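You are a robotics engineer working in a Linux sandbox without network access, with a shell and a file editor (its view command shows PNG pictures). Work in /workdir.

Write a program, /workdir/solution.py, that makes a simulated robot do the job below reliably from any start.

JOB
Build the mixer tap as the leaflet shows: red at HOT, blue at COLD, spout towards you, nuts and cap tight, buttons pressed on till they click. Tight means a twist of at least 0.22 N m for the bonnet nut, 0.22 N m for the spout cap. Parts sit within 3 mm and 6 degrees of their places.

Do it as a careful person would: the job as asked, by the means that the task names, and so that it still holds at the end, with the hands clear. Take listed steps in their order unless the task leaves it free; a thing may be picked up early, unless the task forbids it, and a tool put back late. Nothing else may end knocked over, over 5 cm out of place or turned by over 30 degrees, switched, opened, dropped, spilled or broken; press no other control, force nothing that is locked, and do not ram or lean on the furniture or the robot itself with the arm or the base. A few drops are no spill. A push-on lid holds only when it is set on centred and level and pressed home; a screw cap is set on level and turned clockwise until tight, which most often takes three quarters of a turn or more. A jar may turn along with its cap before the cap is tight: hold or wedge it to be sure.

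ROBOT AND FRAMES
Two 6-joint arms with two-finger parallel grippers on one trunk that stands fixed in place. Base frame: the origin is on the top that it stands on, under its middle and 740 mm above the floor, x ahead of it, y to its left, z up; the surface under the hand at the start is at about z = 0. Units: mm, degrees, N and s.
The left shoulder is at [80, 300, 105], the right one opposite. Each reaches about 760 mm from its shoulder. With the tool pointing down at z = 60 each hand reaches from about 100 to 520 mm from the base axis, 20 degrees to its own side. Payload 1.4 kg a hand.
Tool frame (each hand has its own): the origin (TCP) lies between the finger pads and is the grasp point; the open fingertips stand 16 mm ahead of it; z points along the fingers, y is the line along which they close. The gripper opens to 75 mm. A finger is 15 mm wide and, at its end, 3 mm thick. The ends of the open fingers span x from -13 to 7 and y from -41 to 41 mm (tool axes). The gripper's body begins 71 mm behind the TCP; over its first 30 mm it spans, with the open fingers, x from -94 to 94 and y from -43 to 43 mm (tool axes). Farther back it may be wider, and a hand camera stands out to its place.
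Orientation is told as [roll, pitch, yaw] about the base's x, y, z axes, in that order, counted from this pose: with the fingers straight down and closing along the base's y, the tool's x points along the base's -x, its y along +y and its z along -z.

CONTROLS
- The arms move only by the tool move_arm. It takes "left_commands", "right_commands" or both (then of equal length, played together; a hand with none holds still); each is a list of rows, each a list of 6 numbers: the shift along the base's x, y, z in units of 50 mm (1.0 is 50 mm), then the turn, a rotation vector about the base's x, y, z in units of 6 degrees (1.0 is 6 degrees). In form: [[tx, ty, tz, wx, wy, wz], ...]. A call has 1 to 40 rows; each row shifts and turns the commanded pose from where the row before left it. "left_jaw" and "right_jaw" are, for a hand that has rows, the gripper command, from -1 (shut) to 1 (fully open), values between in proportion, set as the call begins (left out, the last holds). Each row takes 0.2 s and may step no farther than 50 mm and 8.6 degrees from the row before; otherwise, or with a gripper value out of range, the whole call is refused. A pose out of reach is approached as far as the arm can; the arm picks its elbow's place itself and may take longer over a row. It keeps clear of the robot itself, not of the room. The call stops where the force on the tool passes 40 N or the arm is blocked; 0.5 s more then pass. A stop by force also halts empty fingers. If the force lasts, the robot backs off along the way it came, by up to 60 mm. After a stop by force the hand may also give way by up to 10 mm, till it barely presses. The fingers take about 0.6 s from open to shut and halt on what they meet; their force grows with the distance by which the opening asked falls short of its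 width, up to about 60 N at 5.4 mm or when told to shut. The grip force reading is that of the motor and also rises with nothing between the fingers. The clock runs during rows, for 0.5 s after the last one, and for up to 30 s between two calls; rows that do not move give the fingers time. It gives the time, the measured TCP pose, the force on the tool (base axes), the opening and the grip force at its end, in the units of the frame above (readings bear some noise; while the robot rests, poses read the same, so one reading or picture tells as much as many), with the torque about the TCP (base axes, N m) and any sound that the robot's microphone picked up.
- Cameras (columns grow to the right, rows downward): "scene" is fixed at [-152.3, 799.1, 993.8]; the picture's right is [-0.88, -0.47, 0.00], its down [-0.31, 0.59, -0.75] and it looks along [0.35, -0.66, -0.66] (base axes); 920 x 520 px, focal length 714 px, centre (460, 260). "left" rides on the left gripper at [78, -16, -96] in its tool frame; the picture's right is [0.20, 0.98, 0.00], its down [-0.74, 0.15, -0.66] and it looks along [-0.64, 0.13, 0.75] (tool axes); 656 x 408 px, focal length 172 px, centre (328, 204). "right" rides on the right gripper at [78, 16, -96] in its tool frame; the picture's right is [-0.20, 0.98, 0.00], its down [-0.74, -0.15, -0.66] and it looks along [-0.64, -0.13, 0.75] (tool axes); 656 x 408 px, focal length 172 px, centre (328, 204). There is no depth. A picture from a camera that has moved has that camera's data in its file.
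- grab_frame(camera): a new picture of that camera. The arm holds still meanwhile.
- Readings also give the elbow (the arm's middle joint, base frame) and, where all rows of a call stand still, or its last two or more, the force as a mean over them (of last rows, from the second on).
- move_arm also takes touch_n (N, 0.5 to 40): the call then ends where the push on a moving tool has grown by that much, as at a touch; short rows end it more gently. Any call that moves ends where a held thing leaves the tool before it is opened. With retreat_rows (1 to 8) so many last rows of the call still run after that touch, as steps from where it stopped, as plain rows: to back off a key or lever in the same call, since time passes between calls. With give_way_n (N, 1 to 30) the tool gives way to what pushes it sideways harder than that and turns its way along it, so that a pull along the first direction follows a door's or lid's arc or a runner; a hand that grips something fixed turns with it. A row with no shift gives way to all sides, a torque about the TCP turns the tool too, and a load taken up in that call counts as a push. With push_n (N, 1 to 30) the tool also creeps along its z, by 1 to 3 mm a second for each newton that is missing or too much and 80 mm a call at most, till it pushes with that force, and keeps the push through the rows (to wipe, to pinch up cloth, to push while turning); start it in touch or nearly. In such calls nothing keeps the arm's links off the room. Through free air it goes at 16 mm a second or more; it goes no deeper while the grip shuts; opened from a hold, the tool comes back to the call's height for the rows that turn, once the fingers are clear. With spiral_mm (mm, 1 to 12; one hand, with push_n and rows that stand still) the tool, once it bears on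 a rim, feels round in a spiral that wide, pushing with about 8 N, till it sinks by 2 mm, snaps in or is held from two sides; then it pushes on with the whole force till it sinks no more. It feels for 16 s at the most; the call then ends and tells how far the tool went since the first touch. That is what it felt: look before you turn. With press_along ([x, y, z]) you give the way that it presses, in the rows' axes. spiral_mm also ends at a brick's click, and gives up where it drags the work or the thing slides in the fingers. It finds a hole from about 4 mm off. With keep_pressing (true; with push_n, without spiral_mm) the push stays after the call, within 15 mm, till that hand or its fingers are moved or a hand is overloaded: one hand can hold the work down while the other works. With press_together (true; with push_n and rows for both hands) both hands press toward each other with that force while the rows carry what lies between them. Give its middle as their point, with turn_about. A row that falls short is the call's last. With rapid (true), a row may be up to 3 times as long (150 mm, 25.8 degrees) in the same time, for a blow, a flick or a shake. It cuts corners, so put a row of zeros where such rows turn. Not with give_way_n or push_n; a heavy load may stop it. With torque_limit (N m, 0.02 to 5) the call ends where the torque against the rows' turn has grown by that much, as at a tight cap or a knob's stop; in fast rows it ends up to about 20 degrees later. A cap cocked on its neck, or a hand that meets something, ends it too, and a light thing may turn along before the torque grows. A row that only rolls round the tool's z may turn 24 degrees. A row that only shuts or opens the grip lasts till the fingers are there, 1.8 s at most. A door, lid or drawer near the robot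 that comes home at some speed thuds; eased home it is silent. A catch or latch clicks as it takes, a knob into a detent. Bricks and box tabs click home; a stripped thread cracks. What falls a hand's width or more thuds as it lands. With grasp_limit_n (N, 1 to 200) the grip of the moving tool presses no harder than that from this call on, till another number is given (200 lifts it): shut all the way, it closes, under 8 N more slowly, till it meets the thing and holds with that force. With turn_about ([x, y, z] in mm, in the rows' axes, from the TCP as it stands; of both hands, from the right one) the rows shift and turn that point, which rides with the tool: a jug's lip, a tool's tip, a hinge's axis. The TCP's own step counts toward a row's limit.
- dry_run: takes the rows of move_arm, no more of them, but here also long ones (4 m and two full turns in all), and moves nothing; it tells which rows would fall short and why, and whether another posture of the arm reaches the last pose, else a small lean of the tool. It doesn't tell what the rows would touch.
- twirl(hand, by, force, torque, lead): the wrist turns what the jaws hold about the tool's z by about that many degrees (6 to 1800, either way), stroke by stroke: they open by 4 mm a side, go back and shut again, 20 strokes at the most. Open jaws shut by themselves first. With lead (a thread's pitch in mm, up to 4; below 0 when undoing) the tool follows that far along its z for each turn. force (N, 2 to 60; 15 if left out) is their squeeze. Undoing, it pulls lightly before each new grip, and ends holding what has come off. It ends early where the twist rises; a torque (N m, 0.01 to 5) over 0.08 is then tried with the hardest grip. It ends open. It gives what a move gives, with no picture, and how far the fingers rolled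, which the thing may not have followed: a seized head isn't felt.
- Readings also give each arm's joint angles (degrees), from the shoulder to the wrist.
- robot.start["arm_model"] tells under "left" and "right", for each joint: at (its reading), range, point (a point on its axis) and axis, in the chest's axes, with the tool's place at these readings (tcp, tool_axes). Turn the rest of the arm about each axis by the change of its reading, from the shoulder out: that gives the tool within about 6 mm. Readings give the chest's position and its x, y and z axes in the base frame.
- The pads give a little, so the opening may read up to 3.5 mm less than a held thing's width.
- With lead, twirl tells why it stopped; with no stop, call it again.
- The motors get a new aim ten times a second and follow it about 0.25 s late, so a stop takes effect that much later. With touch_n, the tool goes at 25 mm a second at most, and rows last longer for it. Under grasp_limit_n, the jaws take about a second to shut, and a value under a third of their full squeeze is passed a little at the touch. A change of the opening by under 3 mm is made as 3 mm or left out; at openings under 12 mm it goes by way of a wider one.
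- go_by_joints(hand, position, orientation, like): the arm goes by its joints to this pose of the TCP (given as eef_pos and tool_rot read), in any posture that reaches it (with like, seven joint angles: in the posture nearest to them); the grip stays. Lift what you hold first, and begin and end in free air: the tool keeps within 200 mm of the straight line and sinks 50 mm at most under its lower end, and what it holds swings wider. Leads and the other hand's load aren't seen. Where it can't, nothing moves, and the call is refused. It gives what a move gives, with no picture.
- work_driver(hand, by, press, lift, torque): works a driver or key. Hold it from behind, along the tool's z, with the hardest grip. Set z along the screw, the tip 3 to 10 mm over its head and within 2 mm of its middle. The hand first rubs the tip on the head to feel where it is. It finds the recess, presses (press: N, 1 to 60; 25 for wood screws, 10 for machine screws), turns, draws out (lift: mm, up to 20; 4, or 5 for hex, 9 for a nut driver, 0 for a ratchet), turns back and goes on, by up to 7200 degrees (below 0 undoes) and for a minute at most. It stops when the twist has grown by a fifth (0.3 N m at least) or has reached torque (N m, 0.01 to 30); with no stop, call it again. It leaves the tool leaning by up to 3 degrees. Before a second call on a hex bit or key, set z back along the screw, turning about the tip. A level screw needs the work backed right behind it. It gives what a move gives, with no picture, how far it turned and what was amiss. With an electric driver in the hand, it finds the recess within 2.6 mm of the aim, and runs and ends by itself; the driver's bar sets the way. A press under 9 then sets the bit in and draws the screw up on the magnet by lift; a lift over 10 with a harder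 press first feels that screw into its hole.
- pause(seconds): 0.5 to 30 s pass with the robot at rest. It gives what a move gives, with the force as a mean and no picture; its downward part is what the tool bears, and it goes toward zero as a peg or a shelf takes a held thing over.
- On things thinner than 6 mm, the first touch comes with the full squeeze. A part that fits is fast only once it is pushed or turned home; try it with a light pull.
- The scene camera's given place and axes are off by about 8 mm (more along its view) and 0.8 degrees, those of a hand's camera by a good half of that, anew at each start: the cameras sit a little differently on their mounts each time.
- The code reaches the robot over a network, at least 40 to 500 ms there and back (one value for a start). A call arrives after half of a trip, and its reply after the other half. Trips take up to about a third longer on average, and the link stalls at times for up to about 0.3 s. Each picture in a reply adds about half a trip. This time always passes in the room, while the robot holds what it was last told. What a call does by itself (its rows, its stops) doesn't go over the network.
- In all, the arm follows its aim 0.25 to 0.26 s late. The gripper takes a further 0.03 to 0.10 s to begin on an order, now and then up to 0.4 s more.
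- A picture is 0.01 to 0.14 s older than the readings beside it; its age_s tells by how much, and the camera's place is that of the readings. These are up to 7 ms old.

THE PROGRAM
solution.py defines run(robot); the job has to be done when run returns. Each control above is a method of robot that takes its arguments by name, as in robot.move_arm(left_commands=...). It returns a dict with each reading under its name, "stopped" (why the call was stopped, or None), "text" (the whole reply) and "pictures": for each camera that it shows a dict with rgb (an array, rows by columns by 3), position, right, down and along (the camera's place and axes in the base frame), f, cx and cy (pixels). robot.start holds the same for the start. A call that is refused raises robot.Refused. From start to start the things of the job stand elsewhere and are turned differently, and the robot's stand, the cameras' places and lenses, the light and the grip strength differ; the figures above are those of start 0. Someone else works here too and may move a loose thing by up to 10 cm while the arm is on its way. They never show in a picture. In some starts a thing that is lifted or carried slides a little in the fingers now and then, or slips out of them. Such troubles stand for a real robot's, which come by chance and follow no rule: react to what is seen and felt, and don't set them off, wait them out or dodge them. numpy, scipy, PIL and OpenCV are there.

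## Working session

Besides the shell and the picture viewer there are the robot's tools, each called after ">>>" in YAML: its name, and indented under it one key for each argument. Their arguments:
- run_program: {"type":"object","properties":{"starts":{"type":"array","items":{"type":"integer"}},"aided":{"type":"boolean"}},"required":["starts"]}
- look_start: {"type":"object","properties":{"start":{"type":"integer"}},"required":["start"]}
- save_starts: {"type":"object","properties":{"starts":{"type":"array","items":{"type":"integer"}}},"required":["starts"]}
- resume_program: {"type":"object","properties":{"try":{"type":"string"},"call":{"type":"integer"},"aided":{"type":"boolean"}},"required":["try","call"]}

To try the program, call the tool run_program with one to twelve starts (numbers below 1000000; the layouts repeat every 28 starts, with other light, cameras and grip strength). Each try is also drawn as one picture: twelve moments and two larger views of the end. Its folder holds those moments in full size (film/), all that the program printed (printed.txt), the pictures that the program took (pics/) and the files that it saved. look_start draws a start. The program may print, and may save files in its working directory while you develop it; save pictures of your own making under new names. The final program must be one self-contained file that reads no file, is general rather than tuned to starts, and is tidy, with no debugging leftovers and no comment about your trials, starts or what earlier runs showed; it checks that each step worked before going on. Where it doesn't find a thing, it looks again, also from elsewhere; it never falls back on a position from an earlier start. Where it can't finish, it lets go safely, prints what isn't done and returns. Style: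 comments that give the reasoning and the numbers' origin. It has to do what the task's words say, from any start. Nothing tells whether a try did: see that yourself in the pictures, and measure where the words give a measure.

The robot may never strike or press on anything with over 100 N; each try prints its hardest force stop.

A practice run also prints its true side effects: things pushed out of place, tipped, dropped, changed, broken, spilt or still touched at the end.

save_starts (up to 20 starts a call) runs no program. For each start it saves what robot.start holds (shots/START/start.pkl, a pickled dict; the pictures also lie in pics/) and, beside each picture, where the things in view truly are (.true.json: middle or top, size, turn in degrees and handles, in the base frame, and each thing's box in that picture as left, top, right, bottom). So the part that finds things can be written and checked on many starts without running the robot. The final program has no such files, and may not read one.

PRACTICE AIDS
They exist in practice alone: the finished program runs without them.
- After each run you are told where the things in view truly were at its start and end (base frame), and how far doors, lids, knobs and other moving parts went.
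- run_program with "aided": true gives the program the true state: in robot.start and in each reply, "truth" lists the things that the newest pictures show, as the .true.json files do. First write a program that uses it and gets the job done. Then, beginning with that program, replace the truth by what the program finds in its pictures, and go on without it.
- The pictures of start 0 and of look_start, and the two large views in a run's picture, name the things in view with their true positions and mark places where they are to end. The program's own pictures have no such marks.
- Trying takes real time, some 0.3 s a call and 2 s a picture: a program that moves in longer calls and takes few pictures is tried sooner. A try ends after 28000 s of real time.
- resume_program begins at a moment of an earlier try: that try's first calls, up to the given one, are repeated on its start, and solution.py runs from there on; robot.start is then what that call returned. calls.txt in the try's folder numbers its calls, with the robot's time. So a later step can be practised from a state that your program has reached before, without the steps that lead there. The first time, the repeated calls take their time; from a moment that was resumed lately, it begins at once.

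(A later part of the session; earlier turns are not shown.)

```bash
cd /workdir && ls && cat src/50_arm.py
```

```text
ba.pkl
ba.py
build.py
cam0.pkl
cam2.pkl
chk.py
cr.py
dev.py
drop_off.json
e1.py
e2.py
e3.py
e4.py
ed.py
ex1.py
ex2.py
ex3.py
ex4.py
ex5.py
ex6.py
ex_head.py
fe.txt
fe2.txt
feas.py
fit2.py
fo.txt
frc.py
fs.py
full.py
hook.py
kin.py
lg.sh
mem.py
o1.txt
off1.py
off2.py
off3.py
off4.py
off5.py
off6.py
pics
pnp.py
resume.json
resume182.json
rt.py
runs
shots
slides.py
smoke.py
solution.py
sp1.py
src
src_v1
src_v2
src_v3
src_v4
src_v5
src_v6
src_v7
src_v8
src_v9
st.py
start0
sv.py
t1.py
t10.py
t11.py
t12.py
t13.py
t14.py
t15.py
t16.py
t17.py
t18.py
t19.py
t2.py
t20.py
t21.py
t22.py
t23.py
t24.py
t25.py
t26.py
t27.py
t28.py
t29.py
t3.py
t30.py
t31.py
t32.py
t33.py
t34.py
t35.py
t4.py
t5.py
t6.py
t7.py
t8.py
t9.py
util.py
v
vis0.py


# ---------------------------------------------------------------------------- moving

@lru_cache(None)
def hand_cloud(side, opening):
    """Points all over the hand; a finger's slanted back touches things sooner than it seems to."""
    camera = Solid([(x, side * y, z) for x in (60, 98) for y in (2, 34) for z in (-125, -78)])
    back = [(-13, 0, 13), (-13, 2, 13), (-85, 0, -54), (-85, 25, -54), (-45, 0, -54), (-45, 20, -54)]
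    backs = [Solid([(x, sign * (opening / 2 + out), z) for x, out, z in back]) for sign in (1, -1)]
    return np.vstack([hand_shape(side, opening).cloud, camera.surface(10), *(solid.surface() for solid in backs)])


def row(pose, next_pose):
    """The row of move_arm that leads from one pose to the next."""
    return np.r_[(next_pose[0] - pose[0]) / 50, turn_of(next_pose[1] @ pose[1].T) / 6]


class Arm(Model):
    """Moves the tool to true poses: the model turns them into the readings to aim for."""
    # Degrees by which friction leaves each joint short of its aim.
    FRICTION = np.array([0.1, 0.1, 0.1, 0.4, 0.5, 0.45])
    # dry_run objects where the hand comes this near to the shoulder's axis or to the upper arm's.
    SHOULDER, UPPER_ARM = 49, 22

    def __init__(self, robot, scene, name):
        super().__init__(scene, robot.start, name)
        self.robot, self.scene = robot, scene
        self.order = self.read  # the pose last commanded; rows are steps from it
        self.in_step = False    # whether that is known exactly: a stop leaves it anywhere near
        self.load = self.gripped = self.taken_from = None
        self.clicks = 0
        self.reply = robot.start
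        self.wall = -np.inf     # y of the wall on the right, once it has been seen

    def bearing(self, p):
        x, y, _ = p - self.chain.points[0]
        return np.arctan2(y, x) / RAD

    def joints_for(self, p, R, margin):
        """The joint readings at which the tool truly has this pose; None if out of reach."""
        tilt, shift = self.stand()
        bearing = self.bearing(p)
        # The left arm's joints are the mirror image of the right one's.
        seed = np.array([self.side * bearing, 20, 75, 65, 90, self.side * wrapped(bearing - heading(R))])
        q, reached = self.chain.inverse(tilt.T @ (p - shift), tilt.T @ R, seed)
        q = q - self.bent(q - self.bent(q)[0])[0]
        return q if reached and self.chain.margin(q) > margin and q[2] > 15 else None

    def berth(self, q, opening):
        """How much nearer the hand may come to its own shoulder or upper arm at these joint angles."""
        p, R, _, (_, shoulder, elbow, *_) = self.chain.forward(q)
        points = hand_cloud(self.side, opening) @ R.T + p
        return min(distance(points, shoulder * (1, 1, 0), shoulder) - self.SHOULDER,
                   distance(points, shoulder, elbow) - self.UPPER_ARM)

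    def reaches(self, p, R, margin, opening=75, berth=0):
        """Whether a pose is so many degrees within the joints' ranges, with the hand off the
        robot and the arm off the wall."""
        q = self.joints_for(p, R, margin)
        # The elbow is straight at 14 degrees; near that, the soft arm steers badly.
        if q is None or q[2] < 35 + 5 * margin:
            return False
        at, tool, axes, (base, _, elbow, pitch, yaw, _) = self.chain.forward(q)
        points = hand_cloud(self.side, opening) @ tool.T + at
        # The joints' housings reach 55 mm from their axes; the yaw motor sticks out by 58 mm.
        rightmost = min(elbow[1] - 55, pitch[1] - 55, (yaw - 22 * self.side * axes[4])[1] - 36)
        return (rightmost + self.errors[self.SHIFT][1] > self.wall + 10 + margin
                # The other arm's base stands at y = 300 on its side, and its hand waits there.
                and np.linalg.norm((p - base * (1, -1, 1))[:2]) > 190 and (self.side * points[:, 1]).max() < 215
                # The arm's control judges by the readings, but it is the true hand that may hit it.
                and self.berth(q, opening) > margin / 3 and self.berth(q + self.bent(q)[0], opening) > berth)

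    def allowed(self, poses, lead_in=()):
        """Whether the arm's own control would let it pass these poses. Asked only near its base
        and the trunk, where reaches() is not exact."""
        if all(np.linalg.norm((p - self.chain.points[0])[:2]) > 190 and p[0] > ROBOT_FRONT + 40 for p, _ in poses):
            return True
        if any(self.joints_for(*pose, margin=-2) is None for pose in poses):
            return False
        lead_in = [pose for pose in lead_in if self.joints_for(*pose, margin=0) is not None]
        orders = [self.order] + self.orders(lead_in + poses[::-(len(poses) // 40 + 1)][::-1])
        rows = [step.tolist() for step in map(row, orders, orders[1:])]
        try:
            text = self.robot.dry_run(**{self.name + "_commands": rows})["text"]
        except self.robot.Refused:  # too long a way to be judged
            return True
        return all(int(number) <= len(lead_in) for number in re.findall(r"row (\d+)", text))

    def may_visit(self, poses):
        """The same for poses that are come at from open space, with 3 mm to spare."""
        foot, (p, R) = self.chain.points[0] * (1, 1, 0), poses[0]
        out = unit((p - foot) * (1, 1, 0))
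        lead_in = (foot + 260 * out + 100 * UP, attitude(self.bearing(p))), (p + 60 * out, R)
        return self.allowed([(p - 3 * out, R) for p, R in poses], lead_in)

    def call(self, control, **arguments):
        try:
            self.reply = getattr(self.robot, control)(**arguments)
        except self.robot.Refused as refusal:
            raise Trouble(f"{control} was refused ({refusal})") from refusal
        self.note(self.reply)
        self.listen(self.reply)
        return self.reply

    def listen(self, reply):
        sounds = [line for line in reply["text"].splitlines() if "heard" in line]
        self.clicks += any("snap" in line or "click" in line for line in sounds)

    def lose_step(self):
        self.order, self.in_step = self.read, False

    def send(self, poses, rest=2, opening=None, **options):
        """Commands a list of poses, one a row, then rests for some rows; tells what stopped it."""
        rows, poses = [], [self.order] + poses
        for step in map(row, poses, poses[1:]):
            count = int(max(np.linalg.norm(step[:3]), np.linalg.norm(step[3:]) * 6 / 8.4) / 0.98) + 1
            rows += [(step / count).tolist()] * count
        rows += [[0.0] * 6] * rest
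        if opening is not None:
            options[self.name + "_jaw"] = float(np.clip(opening / 37.5 - 1, -1, 1))
        for first in range(0, len(rows), 40):
            reply = self.call("move_arm", **{self.name + "_commands": rows[first:first + 40]}, **options)
            stopped = reply["stopped"] or ("out of reach" if "out of reach" in reply["text"] else None)
            if self.load and ("left the tool" in reply["text"] or self.opening < self.gripped / 2):
                part, self.load = self.load, None
                part.lose()
                self.lose_step()
                raise Trouble(f"the {part.name} slipped out of the fingers")
            if stopped:
                self.lose_step()
                return stopped
        self.order = poses[-1]
        return None

    def orders(self, poses):
        """What to command for some true poses, leading each joint by its friction."""
        last, orders = self.q, []
        for p, R in poses:
            q = self.joints_for(p, R, margin=-2)
            if q is None:
                raise Trouble(f"the {self.name} hand cannot reach {p.round()}")
            if np.abs(q - last).max() > 1e-6 or not orders:
                lead = self.FRICTION * np.tanh((q - last) / 0.15)
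            ordered = np.clip(q + lead, *(self.chain.limits + (0.3, -0.3)).T)
            orders.append(self.chain.forward(ordered)[:2])
            last = q
        return orders

    def follow(self, poses, rest=2, **options):
        return self.send(self.orders(poses), rest, **options)

    def go(self, poses, **options):
        """Follows poses through free air; where the arm ends up then tells what was commanded."""
        stopped = self.follow(poses, **options)
        if stopped:
            raise Trouble(f"the {self.name} hand was stopped on its way ({stopped})")
        missed = self.q - self.joints_for(*poses[-1], margin=-9)
        ordered = self.chain.inverse(*self.order, self.q)[0]
        self.order = self.chain.forward(ordered + missed * (0.3 if self.in_step else 0.9))[:2]
        self.in_step = True

    def rise(self, height, rest=2):
        self.go(self.line(self.p + height * UP, self.R, min(10, height / 2.5)), rest=rest)

    def touch(self, p, R, force):
        """Goes slowly towards a pose until the push on the tool has grown by so many N."""
        step = min(5, np.linalg.norm(p - self.p) / 4 + 0.5)
        return self.follow(self.line(p, R, step), touch_n=force) is not None

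    def push(self, force, rows, **options):
        """Presses straight down; the arm's own control then decides what is commanded."""
        self.send([], rest=rows, push_n=force, press_along=[0, 0, -1], **options)
        self.lose_step()

    def settle(self, p, R, within=0.5, tries=3):
        """Corrects the pose until the fingertips are near enough to it."""
        for _ in range(tries):
            off = self.p - p + 12 * (self.R - R)[:, 2]
            if np.linalg.norm(off * (1, 1, 0.6)) < within:
                break
            self.go(self.line(p, R, 15))

    def line(self, p, R, step, start=None):
        """Poses on the straight way to a pose, step mm or a quarter as many degrees apart."""
        p0, R0 = start or (self.p, self.R)
        spin = turn_of(R @ R0.T)
        count = int(max(np.linalg.norm(p - p0), 4 * np.linalg.norm(spin)) / step) + 1
        return [(p0 + (p - p0) * k / count, turn(spin * k / count) @ R0) for k in range(1, count + 1)]

    def route(self, p, R, obstacles, opening=None):
        """Up, across above the obstacles, and down to a pose. If need be, the way bows out
        towards the middle of the table, and the hand does its turning there."""
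        opening = min(75, 2 * np.ceil((opening or self.opening) / 2))
        yaws = [self.bearing(at) + wrapped(heading(axes) - self.bearing(at))
                for at, axes in ((self.p, self.R), (p, R))]
        first, last = turn(-yaws[0] * UP) @ self.R, turn(-yaws[1] * UP) @ R
        spin = turn_of(last @ first.T)
        length = max(np.linalg.norm((p - self.p)[:2]), 4 * abs(yaws[1] - yaws[0]), 4 * np.linalg.norm(spin))
        inwards = ((290, -150 * self.side, 0) - (p + self.p) / 2) * (1, 1, 0)
        # At least 45 mm up, over any part that was moved unnoticed; at 90, over the shoulder.
        # At speed the hand strays, so it gives its own arm a berth of 10 mm wherever it can.
        turnings = (0, 1), (0, 0.6), (0.4, 1), (0.3, 0.7)
        for berth, bow, (begin, end), floor in product((10, 0), (0, 40, 90), turnings, (45, 90)):
            shares = np.linspace(0, 1, int((length + 2 * bow) / (end - begin) / 14) + 2)[:, None]
            places = self.p + (p - self.p) * shares + bow * np.sin(np.pi * shares) * unit(inwards)
            levels = [turn((yaws[0] + (yaws[1] - yaws[0]) * s) * UP) @ turn(spin * s) @ first
                      for s in np.interp(shares[:, 0], (begin, end), (0, 1))]
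            poses = self.crossing(places, levels, floor, obstacles, opening)
            if poses and all(self.reaches(*poses[k], 0, opening, min(berth, 2.5 * k, 2.5 * (len(poses) - 1 - k)))
                             for k in range(2, len(poses) - 2)):
                # A pose that is given twice lets the lagging arm catch up at a corner.
                up = self.line(np.r_[self.p[:2], poses[0][0][2]], poses[0][1], 25)
                way = up + up[-1:] + poses[2:-1:2] + poses[-1:] * 2 + self.line(p, R, 20, poses[-1])
                if self.allowed(way):
                    return way
        raise Trouble(f"the {self.name} hand finds no way to {p.round()}")

    def crossing(self, places, levels, floor, obstacles, opening):
        """Lifts poses clear of the obstacles, or gives None. Where the wrist cannot point down
        at that height, the hand leans outwards."""
        cloud = hand_cloud(self.side, opening)
        if self.load:
            load = self.load.shape.cloud @ self.load.R.T + self.load.p
            cloud = np.vstack([cloud, load, load + (0, 0, 6)])  # it may slide down
        bearings = [turn(self.bearing(at) * UP) for at in places]
        apart = np.abs(np.subtract.outer(*[np.arange(len(places))] * 2))
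        leans = np.zeros(len(places))
        for _ in range(14):
            axes = [turn(-lean * way[:, 1]) @ level for way, level, lean in zip(bearings, levels, leans)]
            needs, kept = [], []
            for at, tool in zip(places, axes):
                points = cloud @ tool.T + at
                lifts = [lift for lift in obstacles.lifts(points) if lift < WALL]
                needs.append(at[2] + max([floor - points[:, 2].min(), *lifts]))
                kept.append(len(lifts))
            if min(kept) < max(1, min(3, kept[0], kept[-1])) and min(kept[1:]) < 3:
                return None
            needs = cv2.dilate(np.array(needs), np.ones((5, 1))).ravel()
            needs[0], needs[-1] = max(needs[0], places[0, 2]), max(needs[-1], places[-1, 2])
            tops = np.minimum(np.maximum.accumulate(needs), np.maximum.accumulate(needs[::-1])[::-1])
            poses = [(np.r_[at[:2], top], tool) for at, top, tool in zip(places, tops, axes)]
            short = np.array([self.joints_for(*pose, margin=0.5) is None for pose in poses])
            if not short.any():
                return poses
            leans = np.max(leans + 4 * short - 3 * apart, 1)
        return None

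    def look(self):
        reply = self.robot.grab_frame(camera=self.name)
        self.listen(reply)
        view = View(self, reply["pictures"][self.name])
        nudge = 0.4 * (view.tcp - self.read[0])  # each reading has its own noise, so only in part
        self.bias, self.read = self.bias + nudge, (self.read[0] + nudge, self.read[1])
        self.scene.absorb(view)
        return view
```

```bash
cd /workdir && cat src/60_job.py
```

```text
# ---------------------------------------------------------------------------- the job

class Kind(NamedTuple):
    """How a kind of part is found, held and mounted; lengths in mm."""
    stands: float    # height of its foot as it is laid out
    width: float     # between the fingers
    tips: float      # height of the fingertips over its foot: low to hold it, high to let it in
    spare: float     # how much higher they may be if something is in the way
    lean: int        # degrees that the hand may lean and still push it home without tilting it
    gates: tuple     # heights of its foot at which it meets a post or a stem
    lowest: float = 0        # and at which the fingers can take it no farther
    headings: tuple = ROUND  # to try in the search


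STEM_TOP = 113
KINDS = {  # in the order of the search: large and plain things first
    "base plate": Kind(14, 55, -3, 4.7, 40, (MIDDLE_TOP, SIDE_TOP), 34.5, LONG),
    "deck cover": Kind(0, 58, 4, 6, 40, (MIDDLE_TOP, SIDE_TOP), 0, LONG),
    "spout": Kind(8, 41, 4, 8, 35, (MIDDLE_TOP,), 0, POINTED),
    "bell cover": Kind(0, 51, 8, 10, 25, (STEM_TOP, 80)),
    "tap knob": Kind(0, 43, 5, 10, 20, (STEM_TOP,)),
    "spout cap": Kind(0, 40, 3, 5, 20, (MIDDLE_TOP,), MIDDLE_TOP - 3),
    "bonnet nut": Kind(0, 39, 2.5, 6, 15, (STEM_TOP, STEM_TOP - 10, SIDE_TOP), SIDE_TOP - 3),
    "bearing ring": Kind(0, 41, 1.5, 3.3, 20, (MIDDLE_TOP,)),
    "hot cartridge": Kind(6, 10, 34, 12, 10, (SIDE_TOP,)),
    "cold cartridge": Kind(6, 10, 34, 12, 10, (SIDE_TOP,)),
    "diverter": Kind(6, 15, 16, 5, 10, (MIDDLE_TOP,), 95),
    "hot button": Kind(0, 20, 2.5, 4, 10, (STEM_TOP,)),
    "cold button": Kind(0, 20, 2.5, 4, 10, (STEM_TOP,)),
    "valve seat": Kind(0, 19, 5, 1.8, 10, (SIDE_TOP,), 70.2),
}
REVERSIBLE = ("valve seat", "bearing ring", "tap knob", "diverter")  # their two ends are alike
# How much higher than usual the fingers hold these to screw them on. A stroke of twirl ends up
# to 3 mm higher or lower; under a nut there is room, under the cap lies a ring that drags the spout.
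SCREWED = {"bonnet nut": -4, "spout cap": 2}
THREAD = 2  # mm a turn
# How unsure a part's pose is when the search has found it: mm along and degrees about x, y and z.
ON_TABLE, FALLEN = (2, 2, 0.2, 0, 0, 1), (1.5, 1.5, 1.5, 4, 4, 4)

# The leaflet's steps: the part, its post and the height of its foot when it is home.
HOT, MIDDLE, COLD = PITCH, 0.0, -PITCH
LEAFLET = [("base plate", MIDDLE, BOARD), ("deck cover", MIDDLE, 35.2),
           ("valve seat", HOT, 38), ("valve seat", COLD, 38),
           ("hot cartridge", HOT, 47.5), ("cold cartridge", COLD, 47.5),
           ("bonnet nut", HOT, 65.8), ("bonnet nut", COLD, 65.8),
           ("bell cover", HOT, 51), ("bell cover", COLD, 51),
           ("tap knob", HOT, 84.3), ("tap knob", COLD, 84.3),
           ("hot button", HOT, 108.5), ("cold button", COLD, 108.5),
           ("diverter", MIDDLE, 80), ("bearing ring", MIDDLE, 51), ("spout", MIDDLE, 59.3),
           ("bearing ring", MIDDLE, 91.7), ("spout cap", MIDDLE, 99)]

# Places (x, y, z), yaws and leans from which the hands' cameras cover the table, well above
# the tallest post; the last of each is where that hand waits while the other one works.
ROUNDS = {
    "right": [((330, -200, 155), 0, 5), ((330, -90, 155), 45, 8), ((400, -20, 150), 25, 25),
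              ((220, -60, 150), 20, 0), ((190, -220, 150), 10, 0), ((210, -370, 150), -20, 0),
              ((340, -370, 150), -15, 5), ((450, -340, 150), -10, 20), ((430, -190, 155), 10, 20),
              ((230, -300, 160), 0, 3)],
    "left": [((540, 200, 120), -20, 35), ((470, 170, 140), -10, 20), ((330, 200, 140), 0, 5), ((300, 60, 140), -50, 10),
             ((200, 190, 140), -10, 0), ((210, 410, 165), 30, 3)],
}


class Handle(NamedTuple):
    """A stretch of a part that the fingers can close on, in the part's frame."""
    tips: np.ndarray  # the point of its axis that the fingertips reach down to
    axes: np.ndarray  # z is that axis
    width: float
    spare: float


def reversed_pose(shape, p, R):
    """The pose of a round shape with its two ends swapped."""
    return p + shape.top * R[:, 2], R @ OVER


def usual_handle(part):
    kind = KINDS[part.name]
    return Handle(kind.tips * UP, np.eye(3), kind.width, kind.spare)


def handles(part):
    """Where a part can be taken as it lies now, to be put somewhere else."""
    usual = usual_handle(part)
    if part.name == "spout":  # the tube serves to roll it, and if the hub is hemmed in
        tube = [Handle(np.array([x, 0, 10.8 - 0.3 * x]), aligning(UP, np.array([1, 0, -0.3])), 18, 3)
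                for x in (-60, -85)]
        return [usual] * int(slant(part.R) < 35) + tube
    if part.name in PLATES:
        return [usual._replace(tips=usual.tips + (0, y, 0)) for y in (0, 45, -45, 75, -75)]
    if slant(part.R) > 135:
        return [usual._replace(tips=(part.shape.top - min(6, 0.2 * part.shape.top)) * UP, axes=OVER)]
    return [usual]


class Hold(NamedTuple):
    """How the hand sits on a handle: its yaw about the axis and its lean from it, in degrees."""
    handle: Handle
    yaw: float
    lean: float

    def axes(self):
        return self.handle.axes @ attitude(self.yaw, self.lean)

    def centre(self):
        """The pads' last 5 mm lie on the axis; a fingertip is 14 mm wide."""
        height = 5 * np.cos(self.lean * RAD) + 7 * abs(np.sin(self.lean * RAD))
        return self.handle.tips + height * self.handle.axes[:, 2]


class Plan(NamedTuple):
    cost: float
    take: Hold
    put: Hold
    tilt: float  # degrees by which the part is still tilted when it is let go


class Grasp:
    """The hand round a part that has the pose p, R, opened wider than the part by the gape."""

    def __init__(self, arm, part, p, R, hold, obstacles, gape=10):
        self.hold, self.opening, self.R = hold, min(75, hold.handle.width + gape), R @ hold.axes()
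        self.p = p + R @ hold.centre() - 11 * self.R[:, 2]
        self.up = unit(UP - self.R[2, 1] * self.R[:, 1])  # the steepest way out, along the pads
        # The fingertips stay 1 mm above what is under them, the rest 3 degrees off the table.
        cloud = hand_cloud(arm.side, self.opening)
        points = cloud @ self.R.T + self.p
        low = -(points[:, 2] + 0.06 * cloud[:, 2]).min()
        self.lift = max(0, obstacles.lifts(points)[0] + 1.6, low) / self.up[2]
        self.p = self.p + min(self.lift, 12) * self.up
        self.room = obstacles.clearance(cloud @ self.R.T + self.p)
        along = abs(self.up @ R @ hold.handle.axes[:, 2])
        self.fits = (self.room >= 0 and self.lift * along < hold.handle.spare
                     and self.lift ** 2 * (1 - along ** 2) < 4.7 ** 2)  # the pads still cover the axis
        top = max(part.shape.summit(p, R), (p + R @ hold.centre())[2] + hold.handle.width / 2 * (along < 0.7))
        # At full speed the hand comes no nearer than 8 mm to the part and 5 mm to anything else.
        clear = obstacles.lifts(cloud @ self.R.T + self.p)[2]
        self.hover = max(top + 8 - (self.p + 16 * self.R[:, 2])[2], clear * (clear < WALL)) / self.up[2]

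    def pose(self, up=0.0):
        return self.p + up * self.up, self.R


class Job:
    def __init__(self, robot):
        self.scene = Scene()
        self.right, self.left = (Arm(robot, self.scene, name) for name in ("right", "left"))
        self.body = self.scene.add("body", SHAPES["body"], swell=0)
        self.body.loose = False
        self.parts = [self.scene.add(name, SHAPES[name]) for name, _, _ in LEAFLET]
        self.spout = next(part for part in self.parts if part.name == "spout")
        self.steps = list(LEAFLET)  # those that are still to do
        self.ground = None

    # ------------------------------------------------------------------------ looking round

    def standing(self, but=None):
        return [thing for thing in self.scene.known() if thing.hand is None and thing is not but]

    def obstacles(self, but=None, apart_from=None):
        return Obstacles(relief(self.standing(but), self.ground, apart_from))

    def around(self, part, handle):
        """What the hand has to keep clear of as it takes a part; at the spout's hub, the tube counts."""
        return self.obstacles(None, part.p) if part is self.spout and not handle.tips[0] else self.obstacles(part)

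    def survey(self):
        scene, views = self.scene, []
        for arm in (self.right, self.left):
            arm.go(arm.line(np.r_[arm.p[:2] - (15, 0), 150], attitude(0, 8), 30), rest=0)
            for place, yaw, lean in ROUNDS[arm.name]:
                arm.go(arm.line(np.array(place, float), attitude(yaw, lean), 35), rest=3)
                views.append(arm.look())
                if self.body.p is None:
                    self.find_body(views[-1])
            if self.body.p is None:
                raise Trouble("the tap's body is not to be seen")
        scene.pin(self.body)
        for _ in range(2):  # each part that is found places the cameras better for the rest
            self.review(views)
            search = Search(scene, views)
            for name in KINDS:
                for part in self.parts:
                    if part.name == name and part.p is None:
                        self.find(part, search)
            scene.props = [Thing("prop", PROPS[part.name], part.p, part.R)
                           for part in self.standing() if part.name in PROPS]
        for part in self.parts:
            if part.p is None:
                self.glimpse(part, views)
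            part.laid = None if part.p is None else (part.p, part.R)
        self.ground, self.right.wall = furniture(search, self.standing() + scene.props)

    def review(self, views):
        """Fits the scene to earlier pictures once more."""
        for view in views:
            self.scene.absorb(view)
        for arm in (self.right, self.left):
            arm.note(arm.reply)

    def find_body(self, view):
        """The red and the blue label tell roughly where the body is; its edges do the rest."""
        headings = [turn(angle * UP) for angle in range(-45, 46, 3)]
        found = Search(self.scene, [view]).by_colour(self.body.shape, 0, headings, 1.0)
        if found and found[0][0] > 0.6:
            self.scene.put(self.body, *found[0][1:], (25, 25, 0, 0, 0, 6))
            self.scene.absorb(view)

    def find(self, part, search):
        """Looks for a part that stands as it was laid out."""
        kind = KINDS[part.name]
        attitudes = [turn(angle * UP) for angle in kind.headings]
        found = search.candidates(part.shape, kind.stands, attitudes, relief(self.standing()) < kind.stands + 3)
        found = [guess for guess in found if guess[0] > 0.45 and guess[1] > 0.33]
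        if found:
            self.scene.put(part, *max(found, key=lambda guess: guess[0] * guess[1] ** 2)[2:], ON_TABLE)

    def glimpse(self, part, views):
        """Looks for a part that stands on the table in each picture by itself, and tells whether it
        is there: far from the known things the cameras are placed too badly to agree."""
        kind = KINDS[part.name]
        if kind.stands or kind.headings != ROUND:
            return False
        free = cv2.dilate(relief(self.standing() + self.scene.props, self.ground), disc(20)) == 0
        for place, _ in part.tried:  # a hand has been there in vain
            free &= np.linalg.norm(GRID - place[:2], axis=2) > 30
        found = [guess for view in views
                 for guess in Search(self.scene, [view]).candidates(part.shape, 0, [np.eye(3)], free)
                 if guess[0] > 0.55 and guess[1] > 0.48]
        if found:
            self.scene.put(part, *max(found, key=lambda guess: guess[0] * guess[1] ** 2)[2:], (10, 10, 0.2, 0, 0, 1))
            self.review(sorted(views, key=lambda view: np.linalg.norm(view.eye - part.p)))
        return bool(found)

    def seek(self, part):
        """Looks for a part in any pose: round where it was lost, then all over the table."""
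        part.sought, views = True, []
        everywhere = [(arm, np.array(place, float), yaw, lean) for arm in (self.right, self.left)
                      for place, yaw, lean in ROUNDS[arm.name]]

        def search(stops, near, within):
            views.extend(filter(None, (self.view_from(*stop) for stop in stops)))
            if not views:
                return 0, None, None
            return Search(self.scene, views).fallen(part.shape, tumbles(KINDS[part.name].headings), near,
                                                    within, relief(self.standing(), self.ground))

        # Clutter scores up to 0.45, a clear view of the part over 0.7; the last guess is worth a try anyway.
        for stops, within, enough in ((self.three_sides(part.last_place, 150), 130, 0.45), (everywhere, 700, 0.35)):
            score, p, R = search(stops, part.last_place, within)
            if 0.3 < score < 0.7:
                score, p, R = search(self.three_sides(p + R @ part.shape.cloud.mean(0), 105), p, 50)
            if score < 0.55 and self.glimpse(part, views):
                return
            if score > enough:
                if part.name in REVERSIBLE and slant(R) > 90:
                    p, R = reversed_pose(part.shape, p, R)
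                if abs(R[2, 2]) > 0.99 and p[2] + part.shape.lowest(R) < 3 and part is not self.spout:
                    R = aligning(R[:, 2], np.sign(R[2, 2]) * UP) @ R  # flat on the table
                    self.scene.put(part, np.r_[p[:2], -part.shape.lowest(R)], R, ON_TABLE)
                else:
                    self.scene.put(part, p, R, FALLEN)
                part.missed = np.linalg.norm(p - part.last_place) < 8
                return self.review(views)

    def three_sides(self, near, height):
        """Viewpoints round a place, for the nearer hand."""
        arm = self.right if near[1] < 30 else self.left
        base = arm.chain.points[0] * (1, 1, 0)
        out = (near - base) * (1, 1, 0)
        above = base + np.clip(np.linalg.norm(out) - 20, 170, 460) * unit(out) + height * UP
        return [(arm, above, arm.bearing(near) + yaw, 5) for yaw in (70, 0, -70)]

    def view_from(self, arm, place, yaw, lean):
        """A picture from a place, or None. If it must, the hand leans farther outwards, or
        keeps higher or nearer to the middle of the table."""
        inwards, obstacles, failed = unit(((300, -150 * arm.side, 0) - place) * (1, 1, 0)), self.obstacles(), []
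        for shift, height, more in product((0, 40, 80), (place[2], 150), (0, 8, 16, 24, 32)):
            p = np.r_[(place + shift * inwards)[:2], height]
            R = turn(-more * turn(arm.bearing(p) * UP)[:, 1]) @ attitude(yaw, lean)
            if arm.reaches(p, R, 1) and obstacles.clearance(hand_cloud(arm.side, 75) @ R.T + p) >= 5:
                try:
                    self.travel(arm, p, R, 75)
                    return arm.look()
                except Trouble as trouble:
                    failed.append(trouble)
< truncated lines 289-506 >
...le(*pose(6), within=1.5, tries=2)
        arm.touch(*pose(-2), 6)
        spread = (3, 3, 0.2, 0, 0, 1) if abs(R[2, 2]) > 0.996 else (3, 3, 1, 4, 4, 4)
        self.let_go(arm, np.r_[part.pose()[0][:2], p[2]], R, spread)

    def move_aside(self, part, shun=None):
        """Moves a part to a clear spot, righting it as far as that goes; tells whether a hand could."""
        for (spot, R, *limits), handle in product(self.places(part, shun), handles(part)):
            plans = [(self.plan(arm, part, handle, spot, R, 15, *limits), arm) for arm in (self.left, self.right)]
            plans = [(plan, arm) for plan, arm in plans if plan]
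            if plans:
                plan, arm = min(plans, key=lambda pair: pair[0].cost)
                turned = max(slant(part.R), slant(R)) > 30
                self.take(arm, part, plan.take)
                self.set_down(arm, spot, R, plan.put, plan.tilt)
                if turned:  # it may have rolled, or its ends may have been mistaken for each other
                    part.lose()
                    self.seek(part)
                else:
                    self.confirm(arm, part)
                if part.p is None:
                    raise Trouble(f"the {part.name} has got away")
                return True
        return False

    def relay(self, part):
        """Moves a part to where the right hand can take it well, or else what hems it in."""
        def apart(other):
            ours, theirs = (thing.shape.cloud[::3] @ thing.R.T + thing.p for thing in (part, other))
            return np.linalg.norm(ours[:, None, :2] - theirs[:, :2], axis=2).min()

        others = sorted((other for other in self.standing(part) if other.loose and apart(other) < 50), key=apart)
        if self.move_aside(part):
            return
        if part.name in REVERSIBLE and slant(part.R) > 60:  # its other end may be freer
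            self.scene.put(part, *reversed_pose(part.shape, part.p, part.R), FALLEN)
            if self.move_aside(part):
                return
        if not any(self.move_aside(other, part.p) for other in others) or slant(part.R) > 3:
            part.lose()  # it may have leant on the other; anyway a new look may show it otherwise
            raise Trouble(f"neither hand could take the {part.name} as it lay")

    # ------------------------------------------------------------------------ mounting

    def insert(self, axis, home, hold):
        """Threads the part in the right hand on to its post and takes it as far down as it can."""
        arm, part = self.right, self.right.load
        kind, clicks, aim = KINDS[part.name], arm.clicks, axis

        def pose(z):
            return self.over(arm, hold, aim + z * UP, self.body.R)

        def foot():
            return part.pose()[0] - aim

        def align(z):
            for _ in range(3):
                if np.linalg.norm(foot()[:2]) < 0.5 and foot()[2] < z + 4:
                    break
                arm.settle(*pose(z), within=0.4, tries=2)
                arm.look()

        def arrived(gate, end):
            arm.look()
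            return arm.clicks > clicks or foot()[2] < end + min(4, (gate - end) / 2)

        part.tried.append((axis, heading(pose(0)[1])))
        # The first look is from high enough for a part that has slid down on the way.
        self.travel(arm, *pose(kind.gates[0] + (17 if arm.reaches(*pose(kind.gates[0] + 17), 1) else 9)))
        arm.look()
        borne = home > kind.lowest or part.name in SCREWED
        higher = (((0, 0, 11) - part.p) @ part.R - hold.centre())[2]  # than the fingers were to hold it
        depth = max(home, kind.lowest - (not borne) * higher)
        for gate, end in zip(kind.gates, [gate + 4 for gate in kind.gates[1:]] + [depth]):
            # Where something bears the part at the end, aim past it: the arm gives by 3 N a mm.
            beyond, aim = 4 * (end == depth and borne), axis.copy()
            for _ in range(4):
                align(gate + 3)
                arm.touch(*pose(end - beyond), 10)
                if arrived(gate, end):
                    break
                drift = foot()[:2]
                if part.name != "valve seat" or foot()[2] > gate - 1:
                    arm.push(10, 3, spiral_mm=3)
                    if arrived(gate, end):
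                        break
                aim[:2] = axis[:2] - np.clip(0.7 * drift, -2, 2)  # the soft arm will drift that way again
                arm.go(arm.line(*pose(gate + 4), 6))
                arm.look()
            else:
                arm.go(arm.line(*pose(kind.gates[0] + 9), 6))
                raise Trouble(f"the {part.name} does not go down its post")

    def place(self, part, axis, home):
        """Takes a part and leaves it on its post."""
        kind, arm = KINDS[part.name], self.right
        depth = max(home, kind.lowest)

        def direct():
            return self.plan(arm, part, usual_handle(part), axis + depth * UP, self.body.R,
                             kind.gates[0] + 9 - depth, kind.lean)

        plan = direct()
        if not self.spout.loose and self.covered(part) < 90 and (plan is None or plan.cost > 30):
            self.swivel(45 * np.sign((part.p - axis) @ self.body.R[:, 1]), within=6)
            plan = direct()
        for _ in range(4):
            if plan is None:
                self.relay(part)
                plan = direct()
        if plan is None:
            raise Trouble(f"the hand finds no way to mount the {part.name}")
        self.take(arm, part, plan.take)
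        self.insert(axis, home, plan.put)
        rests = part.pose()[0][2] if part.name in SCREWED else home
        part.loose = False
        self.let_go(arm, axis + rests * UP, self.body.R, (0.5, 0.5, 1.5, 0.7, 0.7, 1.5 * (kind.headings != ROUND)))
        if part.name != "valve seat":  # that drops out of sight; the cartridge's height will tell
            self.confirm(arm, part)

    def stroke(self, part, axis, hold, by, **options):
        """Turns a threaded part with one stroke of the wrist; the hand drifts with each, so it
        is centred first. Tells whether the twist stopped it."""
        arm = self.right
        grasp = Grasp(arm, part, axis + part.p[2] * UP, np.eye(3), hold, self.obstacles(part), 20)
        arm.settle(*grasp.pose(SCREWED[part.name]), within=0.8)
        reply = arm.call("twirl", hand=arm.name, by=by, lead=np.sign(by) * THREAD, **options)
        arm.lose_step()
        if arm.opening < grasp.opening - 8:
            arm.send([], rest=4, opening=grasp.opening)
        return "torque asked" in reply["text"]

    def tighten(self, part, axis, home):
        """Turns until the twist passes 0.35 N m twice running: 0.22 and a margin for the friction."""
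        arm, tight = self.right, 0
        part.R = np.eye(3)
        holds = [Hold(usual_handle(part), yaw, 0) for yaw in (60, 30, 45, 75, 90)]
        best = self.best_grasp(arm, part, part.p, part.R, holds, self.obstacles(part))
        hold = best[1].hold if best else holds[0]
        self.approach(arm, part, hold)
        for _ in range(18):  # the threads take some ten strokes
            tight = (tight + 1) * self.stroke(part, axis, hold, 110, force=25, torque=0.35)
            self.scene.put(part, axis + max(home, part.p[2] - 0.5 * (not tight)) * UP, np.eye(3),
                           (0.5, 0.5, 1, 0.5, 0.5, 0))
            arm.look()
            if tight == 2:
                return self.withdraw(arm, part)
        raise Trouble(f"the {part.name} does not get tight")

    def slacken(self, part, axis):
        part.R, hold = np.eye(3), Hold(usual_handle(part), -50, 0)
        self.approach(self.right, part, hold)
        self.stroke(part, axis, hold, -110, force=60)
        self.withdraw(self.right, part)

    def press(self, part, clicks):
        """Presses a button home with the shut fingertips, harder if it hasn't clicked."""
        arm = self.right
        R = attitude(heading(arm.R), 5)

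        def pose(z):
            return part.p + z * UP - 16 * R[:, 2], R

        self.travel(arm, *pose(22))
        arm.send([], rest=5, opening=0, grasp_limit_n=15)
        for force in (20, 30):
            arm.look()
            arm.settle(*pose(15))
            arm.touch(*pose(7), 4)
            arm.push(force, 8)
            arm.go(arm.line(*pose(24), 5))
            if arm.clicks > clicks:
                break
        else:
            print(f"The {part.name} was pressed with {force} N, but no click was heard.")
        arm.send([], rest=4, opening=50)
        self.confirm(arm, part)

    def over_tube(self, angle, up):
        """The tool's pose over the spout at an angle; at up = 0 the tips are 5 mm under the tube's middle."""
        yaw = heading(self.body.R) + angle
        return self.spout.p + turn(yaw * UP) @ (-110, 0, 58 + up), attitude(yaw)

    def spout_angle(self):
        """Looks along the mounted spout: degrees by which it is turned anticlockwise from the front."""
        self.travel(self.right, *self.over_tube(self.spout_turn(), 27), 40)
        self.confirm(self.right, self.spout)
        return self.spout_turn()

    def spout_turn(self):
        return wrapped(heading(self.spout.R) - heading(self.body.R))

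    def swivel(self, goal, within):
        """Turns the mounted spout to an angle, its tube loosely between the fingers."""
        arm, spout = self.right, self.spout
        for lag in (0.7, 1.5, 2.5, 2.5):  # the fingers' play, and more if the soft arm falls short
            begin = self.spout_angle()
            if abs(begin - goal) < within:
                return
            end = goal + lag * np.sign(goal - begin)
            arm.settle(*self.over_tube(begin, 27), within=2)
            arm.go(arm.line(*self.over_tube(begin, 0), 8))
            arm.send([], rest=5, opening=19.5)
            arm.go([self.over_tube(angle, 0) for angle in np.linspace(begin, end, int(abs(end - begin) / 3) + 3)[1:]])
            arm.settle(*self.over_tube(end, 0))
            spout.R = turn((goal - begin) * UP) @ spout.R
            arm.send([], rest=4, opening=40)
            arm.rise(27)
        raise Trouble("the spout does not turn")

    def clamp_spout(self, cap, axis, home):
        """Tightens the cap. That drags the spout clockwise by 2 to 3 degrees and then locks it,
        so the spout is set off the other way first."""
        ahead = 2.5
        for _ in range(3):
            self.swivel(ahead, within=1.3)
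            self.tighten(cap, axis, home)
            angle = self.spout_angle()
            if abs(angle) < 4.3:  # 6 are allowed, and the pictures tell it to one
                return
            self.slacken(cap, axis)
            ahead = np.clip(ahead - angle / 3, 0, 4)
        self.tighten(cap, axis, home)
        print(f"The spout may be {angle:.0f} degrees off the front.")

    def mount(self, part, post, home):
        axis, clicks = self.body.p + self.body.R @ (0, post, 0), self.right.clicks
        if part.loose and np.linalg.norm(part.p - axis - home * UP) < 2.5 and slant(part.R) < 6:
            part.loose = False  # it was lost from sight, but has found its place
        if part.loose:
            self.place(part, axis, home)
        if "button" in part.name:
            self.press(part, clicks)
        if part.name == "bonnet nut":
            self.tighten(part, axis, home)
        if part.name == "spout cap":
            self.clamp_spout(part, axis, home)
        if abs(part.p[2] - home) > 2.5:
            print(f"The {part.name} sits {part.p[2] - home:.1f} mm too high.")

    def recover(self):
        """Empties both hands after a trouble. A part goes back where it was, unless that is a
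        tight holder or it had fallen on to something."""
        for arm in (self.right, self.left):
            if arm.load:
                part, (p, R, hold) = arm.load, arm.taken_from
                kind = KINDS[part.name]
                if kind.headings == ROUND and (2 < slant(R) < 60 or p[2] + part.shape.lowest(R) > 2):
                    flat = upright(R) if slant(R) < 60 else R
                    spot, holds = self.relay_spot(part, flat), [hold._replace(yaw=yaw) for yaw in YAWS]
                    best = spot is not None and self.best_grasp(arm, part, spot, flat, holds, self.obstacles(), 15)
                    if best:
                        p, R, hold = spot, flat, best[1].hold
                self.set_down(arm, p, R, hold)
                self.confirm(arm, part)
            elif arm.finger_force > 10:  # after a slip they may have shut on something else
                arm.send([], rest=4, opening=arm.opening + 12)

    def do(self, part, post, home):
        for _ in range(10):
            try:
                self.recover()
                for other in [part] + self.parts:
                    if other.p is None and (other is part or not other.sought):
                        self.seek(other)
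                    if part.p is None:
                        break
                else:
                    return self.mount(part, post, home)
            except Trouble as trouble:
                print(f"Trouble: {trouble}.")
            if part.p is None and part.sought:
                raise Trouble(f"the {part.name} is nowhere to be seen")
        raise Trouble(f"the {part.name} could not be mounted")

    def covered(self, part):
        """How near a part lies to the line of the mounted spout; less is more in its way."""
        hub = self.body.p
        return np.inf if part.p is None else distance(part.p[None], hub, hub + self.body.R @ (-160, 0, 0))

    def build(self):
        self.survey()
        while self.steps:
            name, post, home = self.steps[0]
            # Of two like parts, the one that the spout would cover goes first.
            self.do(min((part for part in self.parts if part.name == name and part.loose), key=self.covered), post, home)
            self.steps.pop(0)

    def lower(self, arm):
        """Leaves a part on whatever is under it, if it could not be set down properly."""
        if arm.load:
            arm.touch(arm.p * (1, 1, 0), arm.R, 5)
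            arm.load = None
            arm.send([], rest=4, opening=min(75, arm.opening + 12))
            arm.rise(40)

    def finish(self):
        """Empties the hands and takes them clear, as far as that goes."""
        for action in (self.recover, partial(self.lower, self.right), partial(self.lower, self.left),
                       partial(self.park, self.right), partial(self.park, self.left)):
            try:
                action()
            except Trouble as trouble:
                print(f"Trouble: {trouble}.")


def run(robot):
    job = Job(robot)
    try:
        job.build()
    except Exception as trouble:  # whatever it is, the hands still have to let go
        print(f"Giving up: {trouble}.")
    job.finish()
    if job.steps:
        print("Not done:", ", ".join(name for name, _, _ in job.steps) + ".")
    else:
        print("The tap is built.")
```

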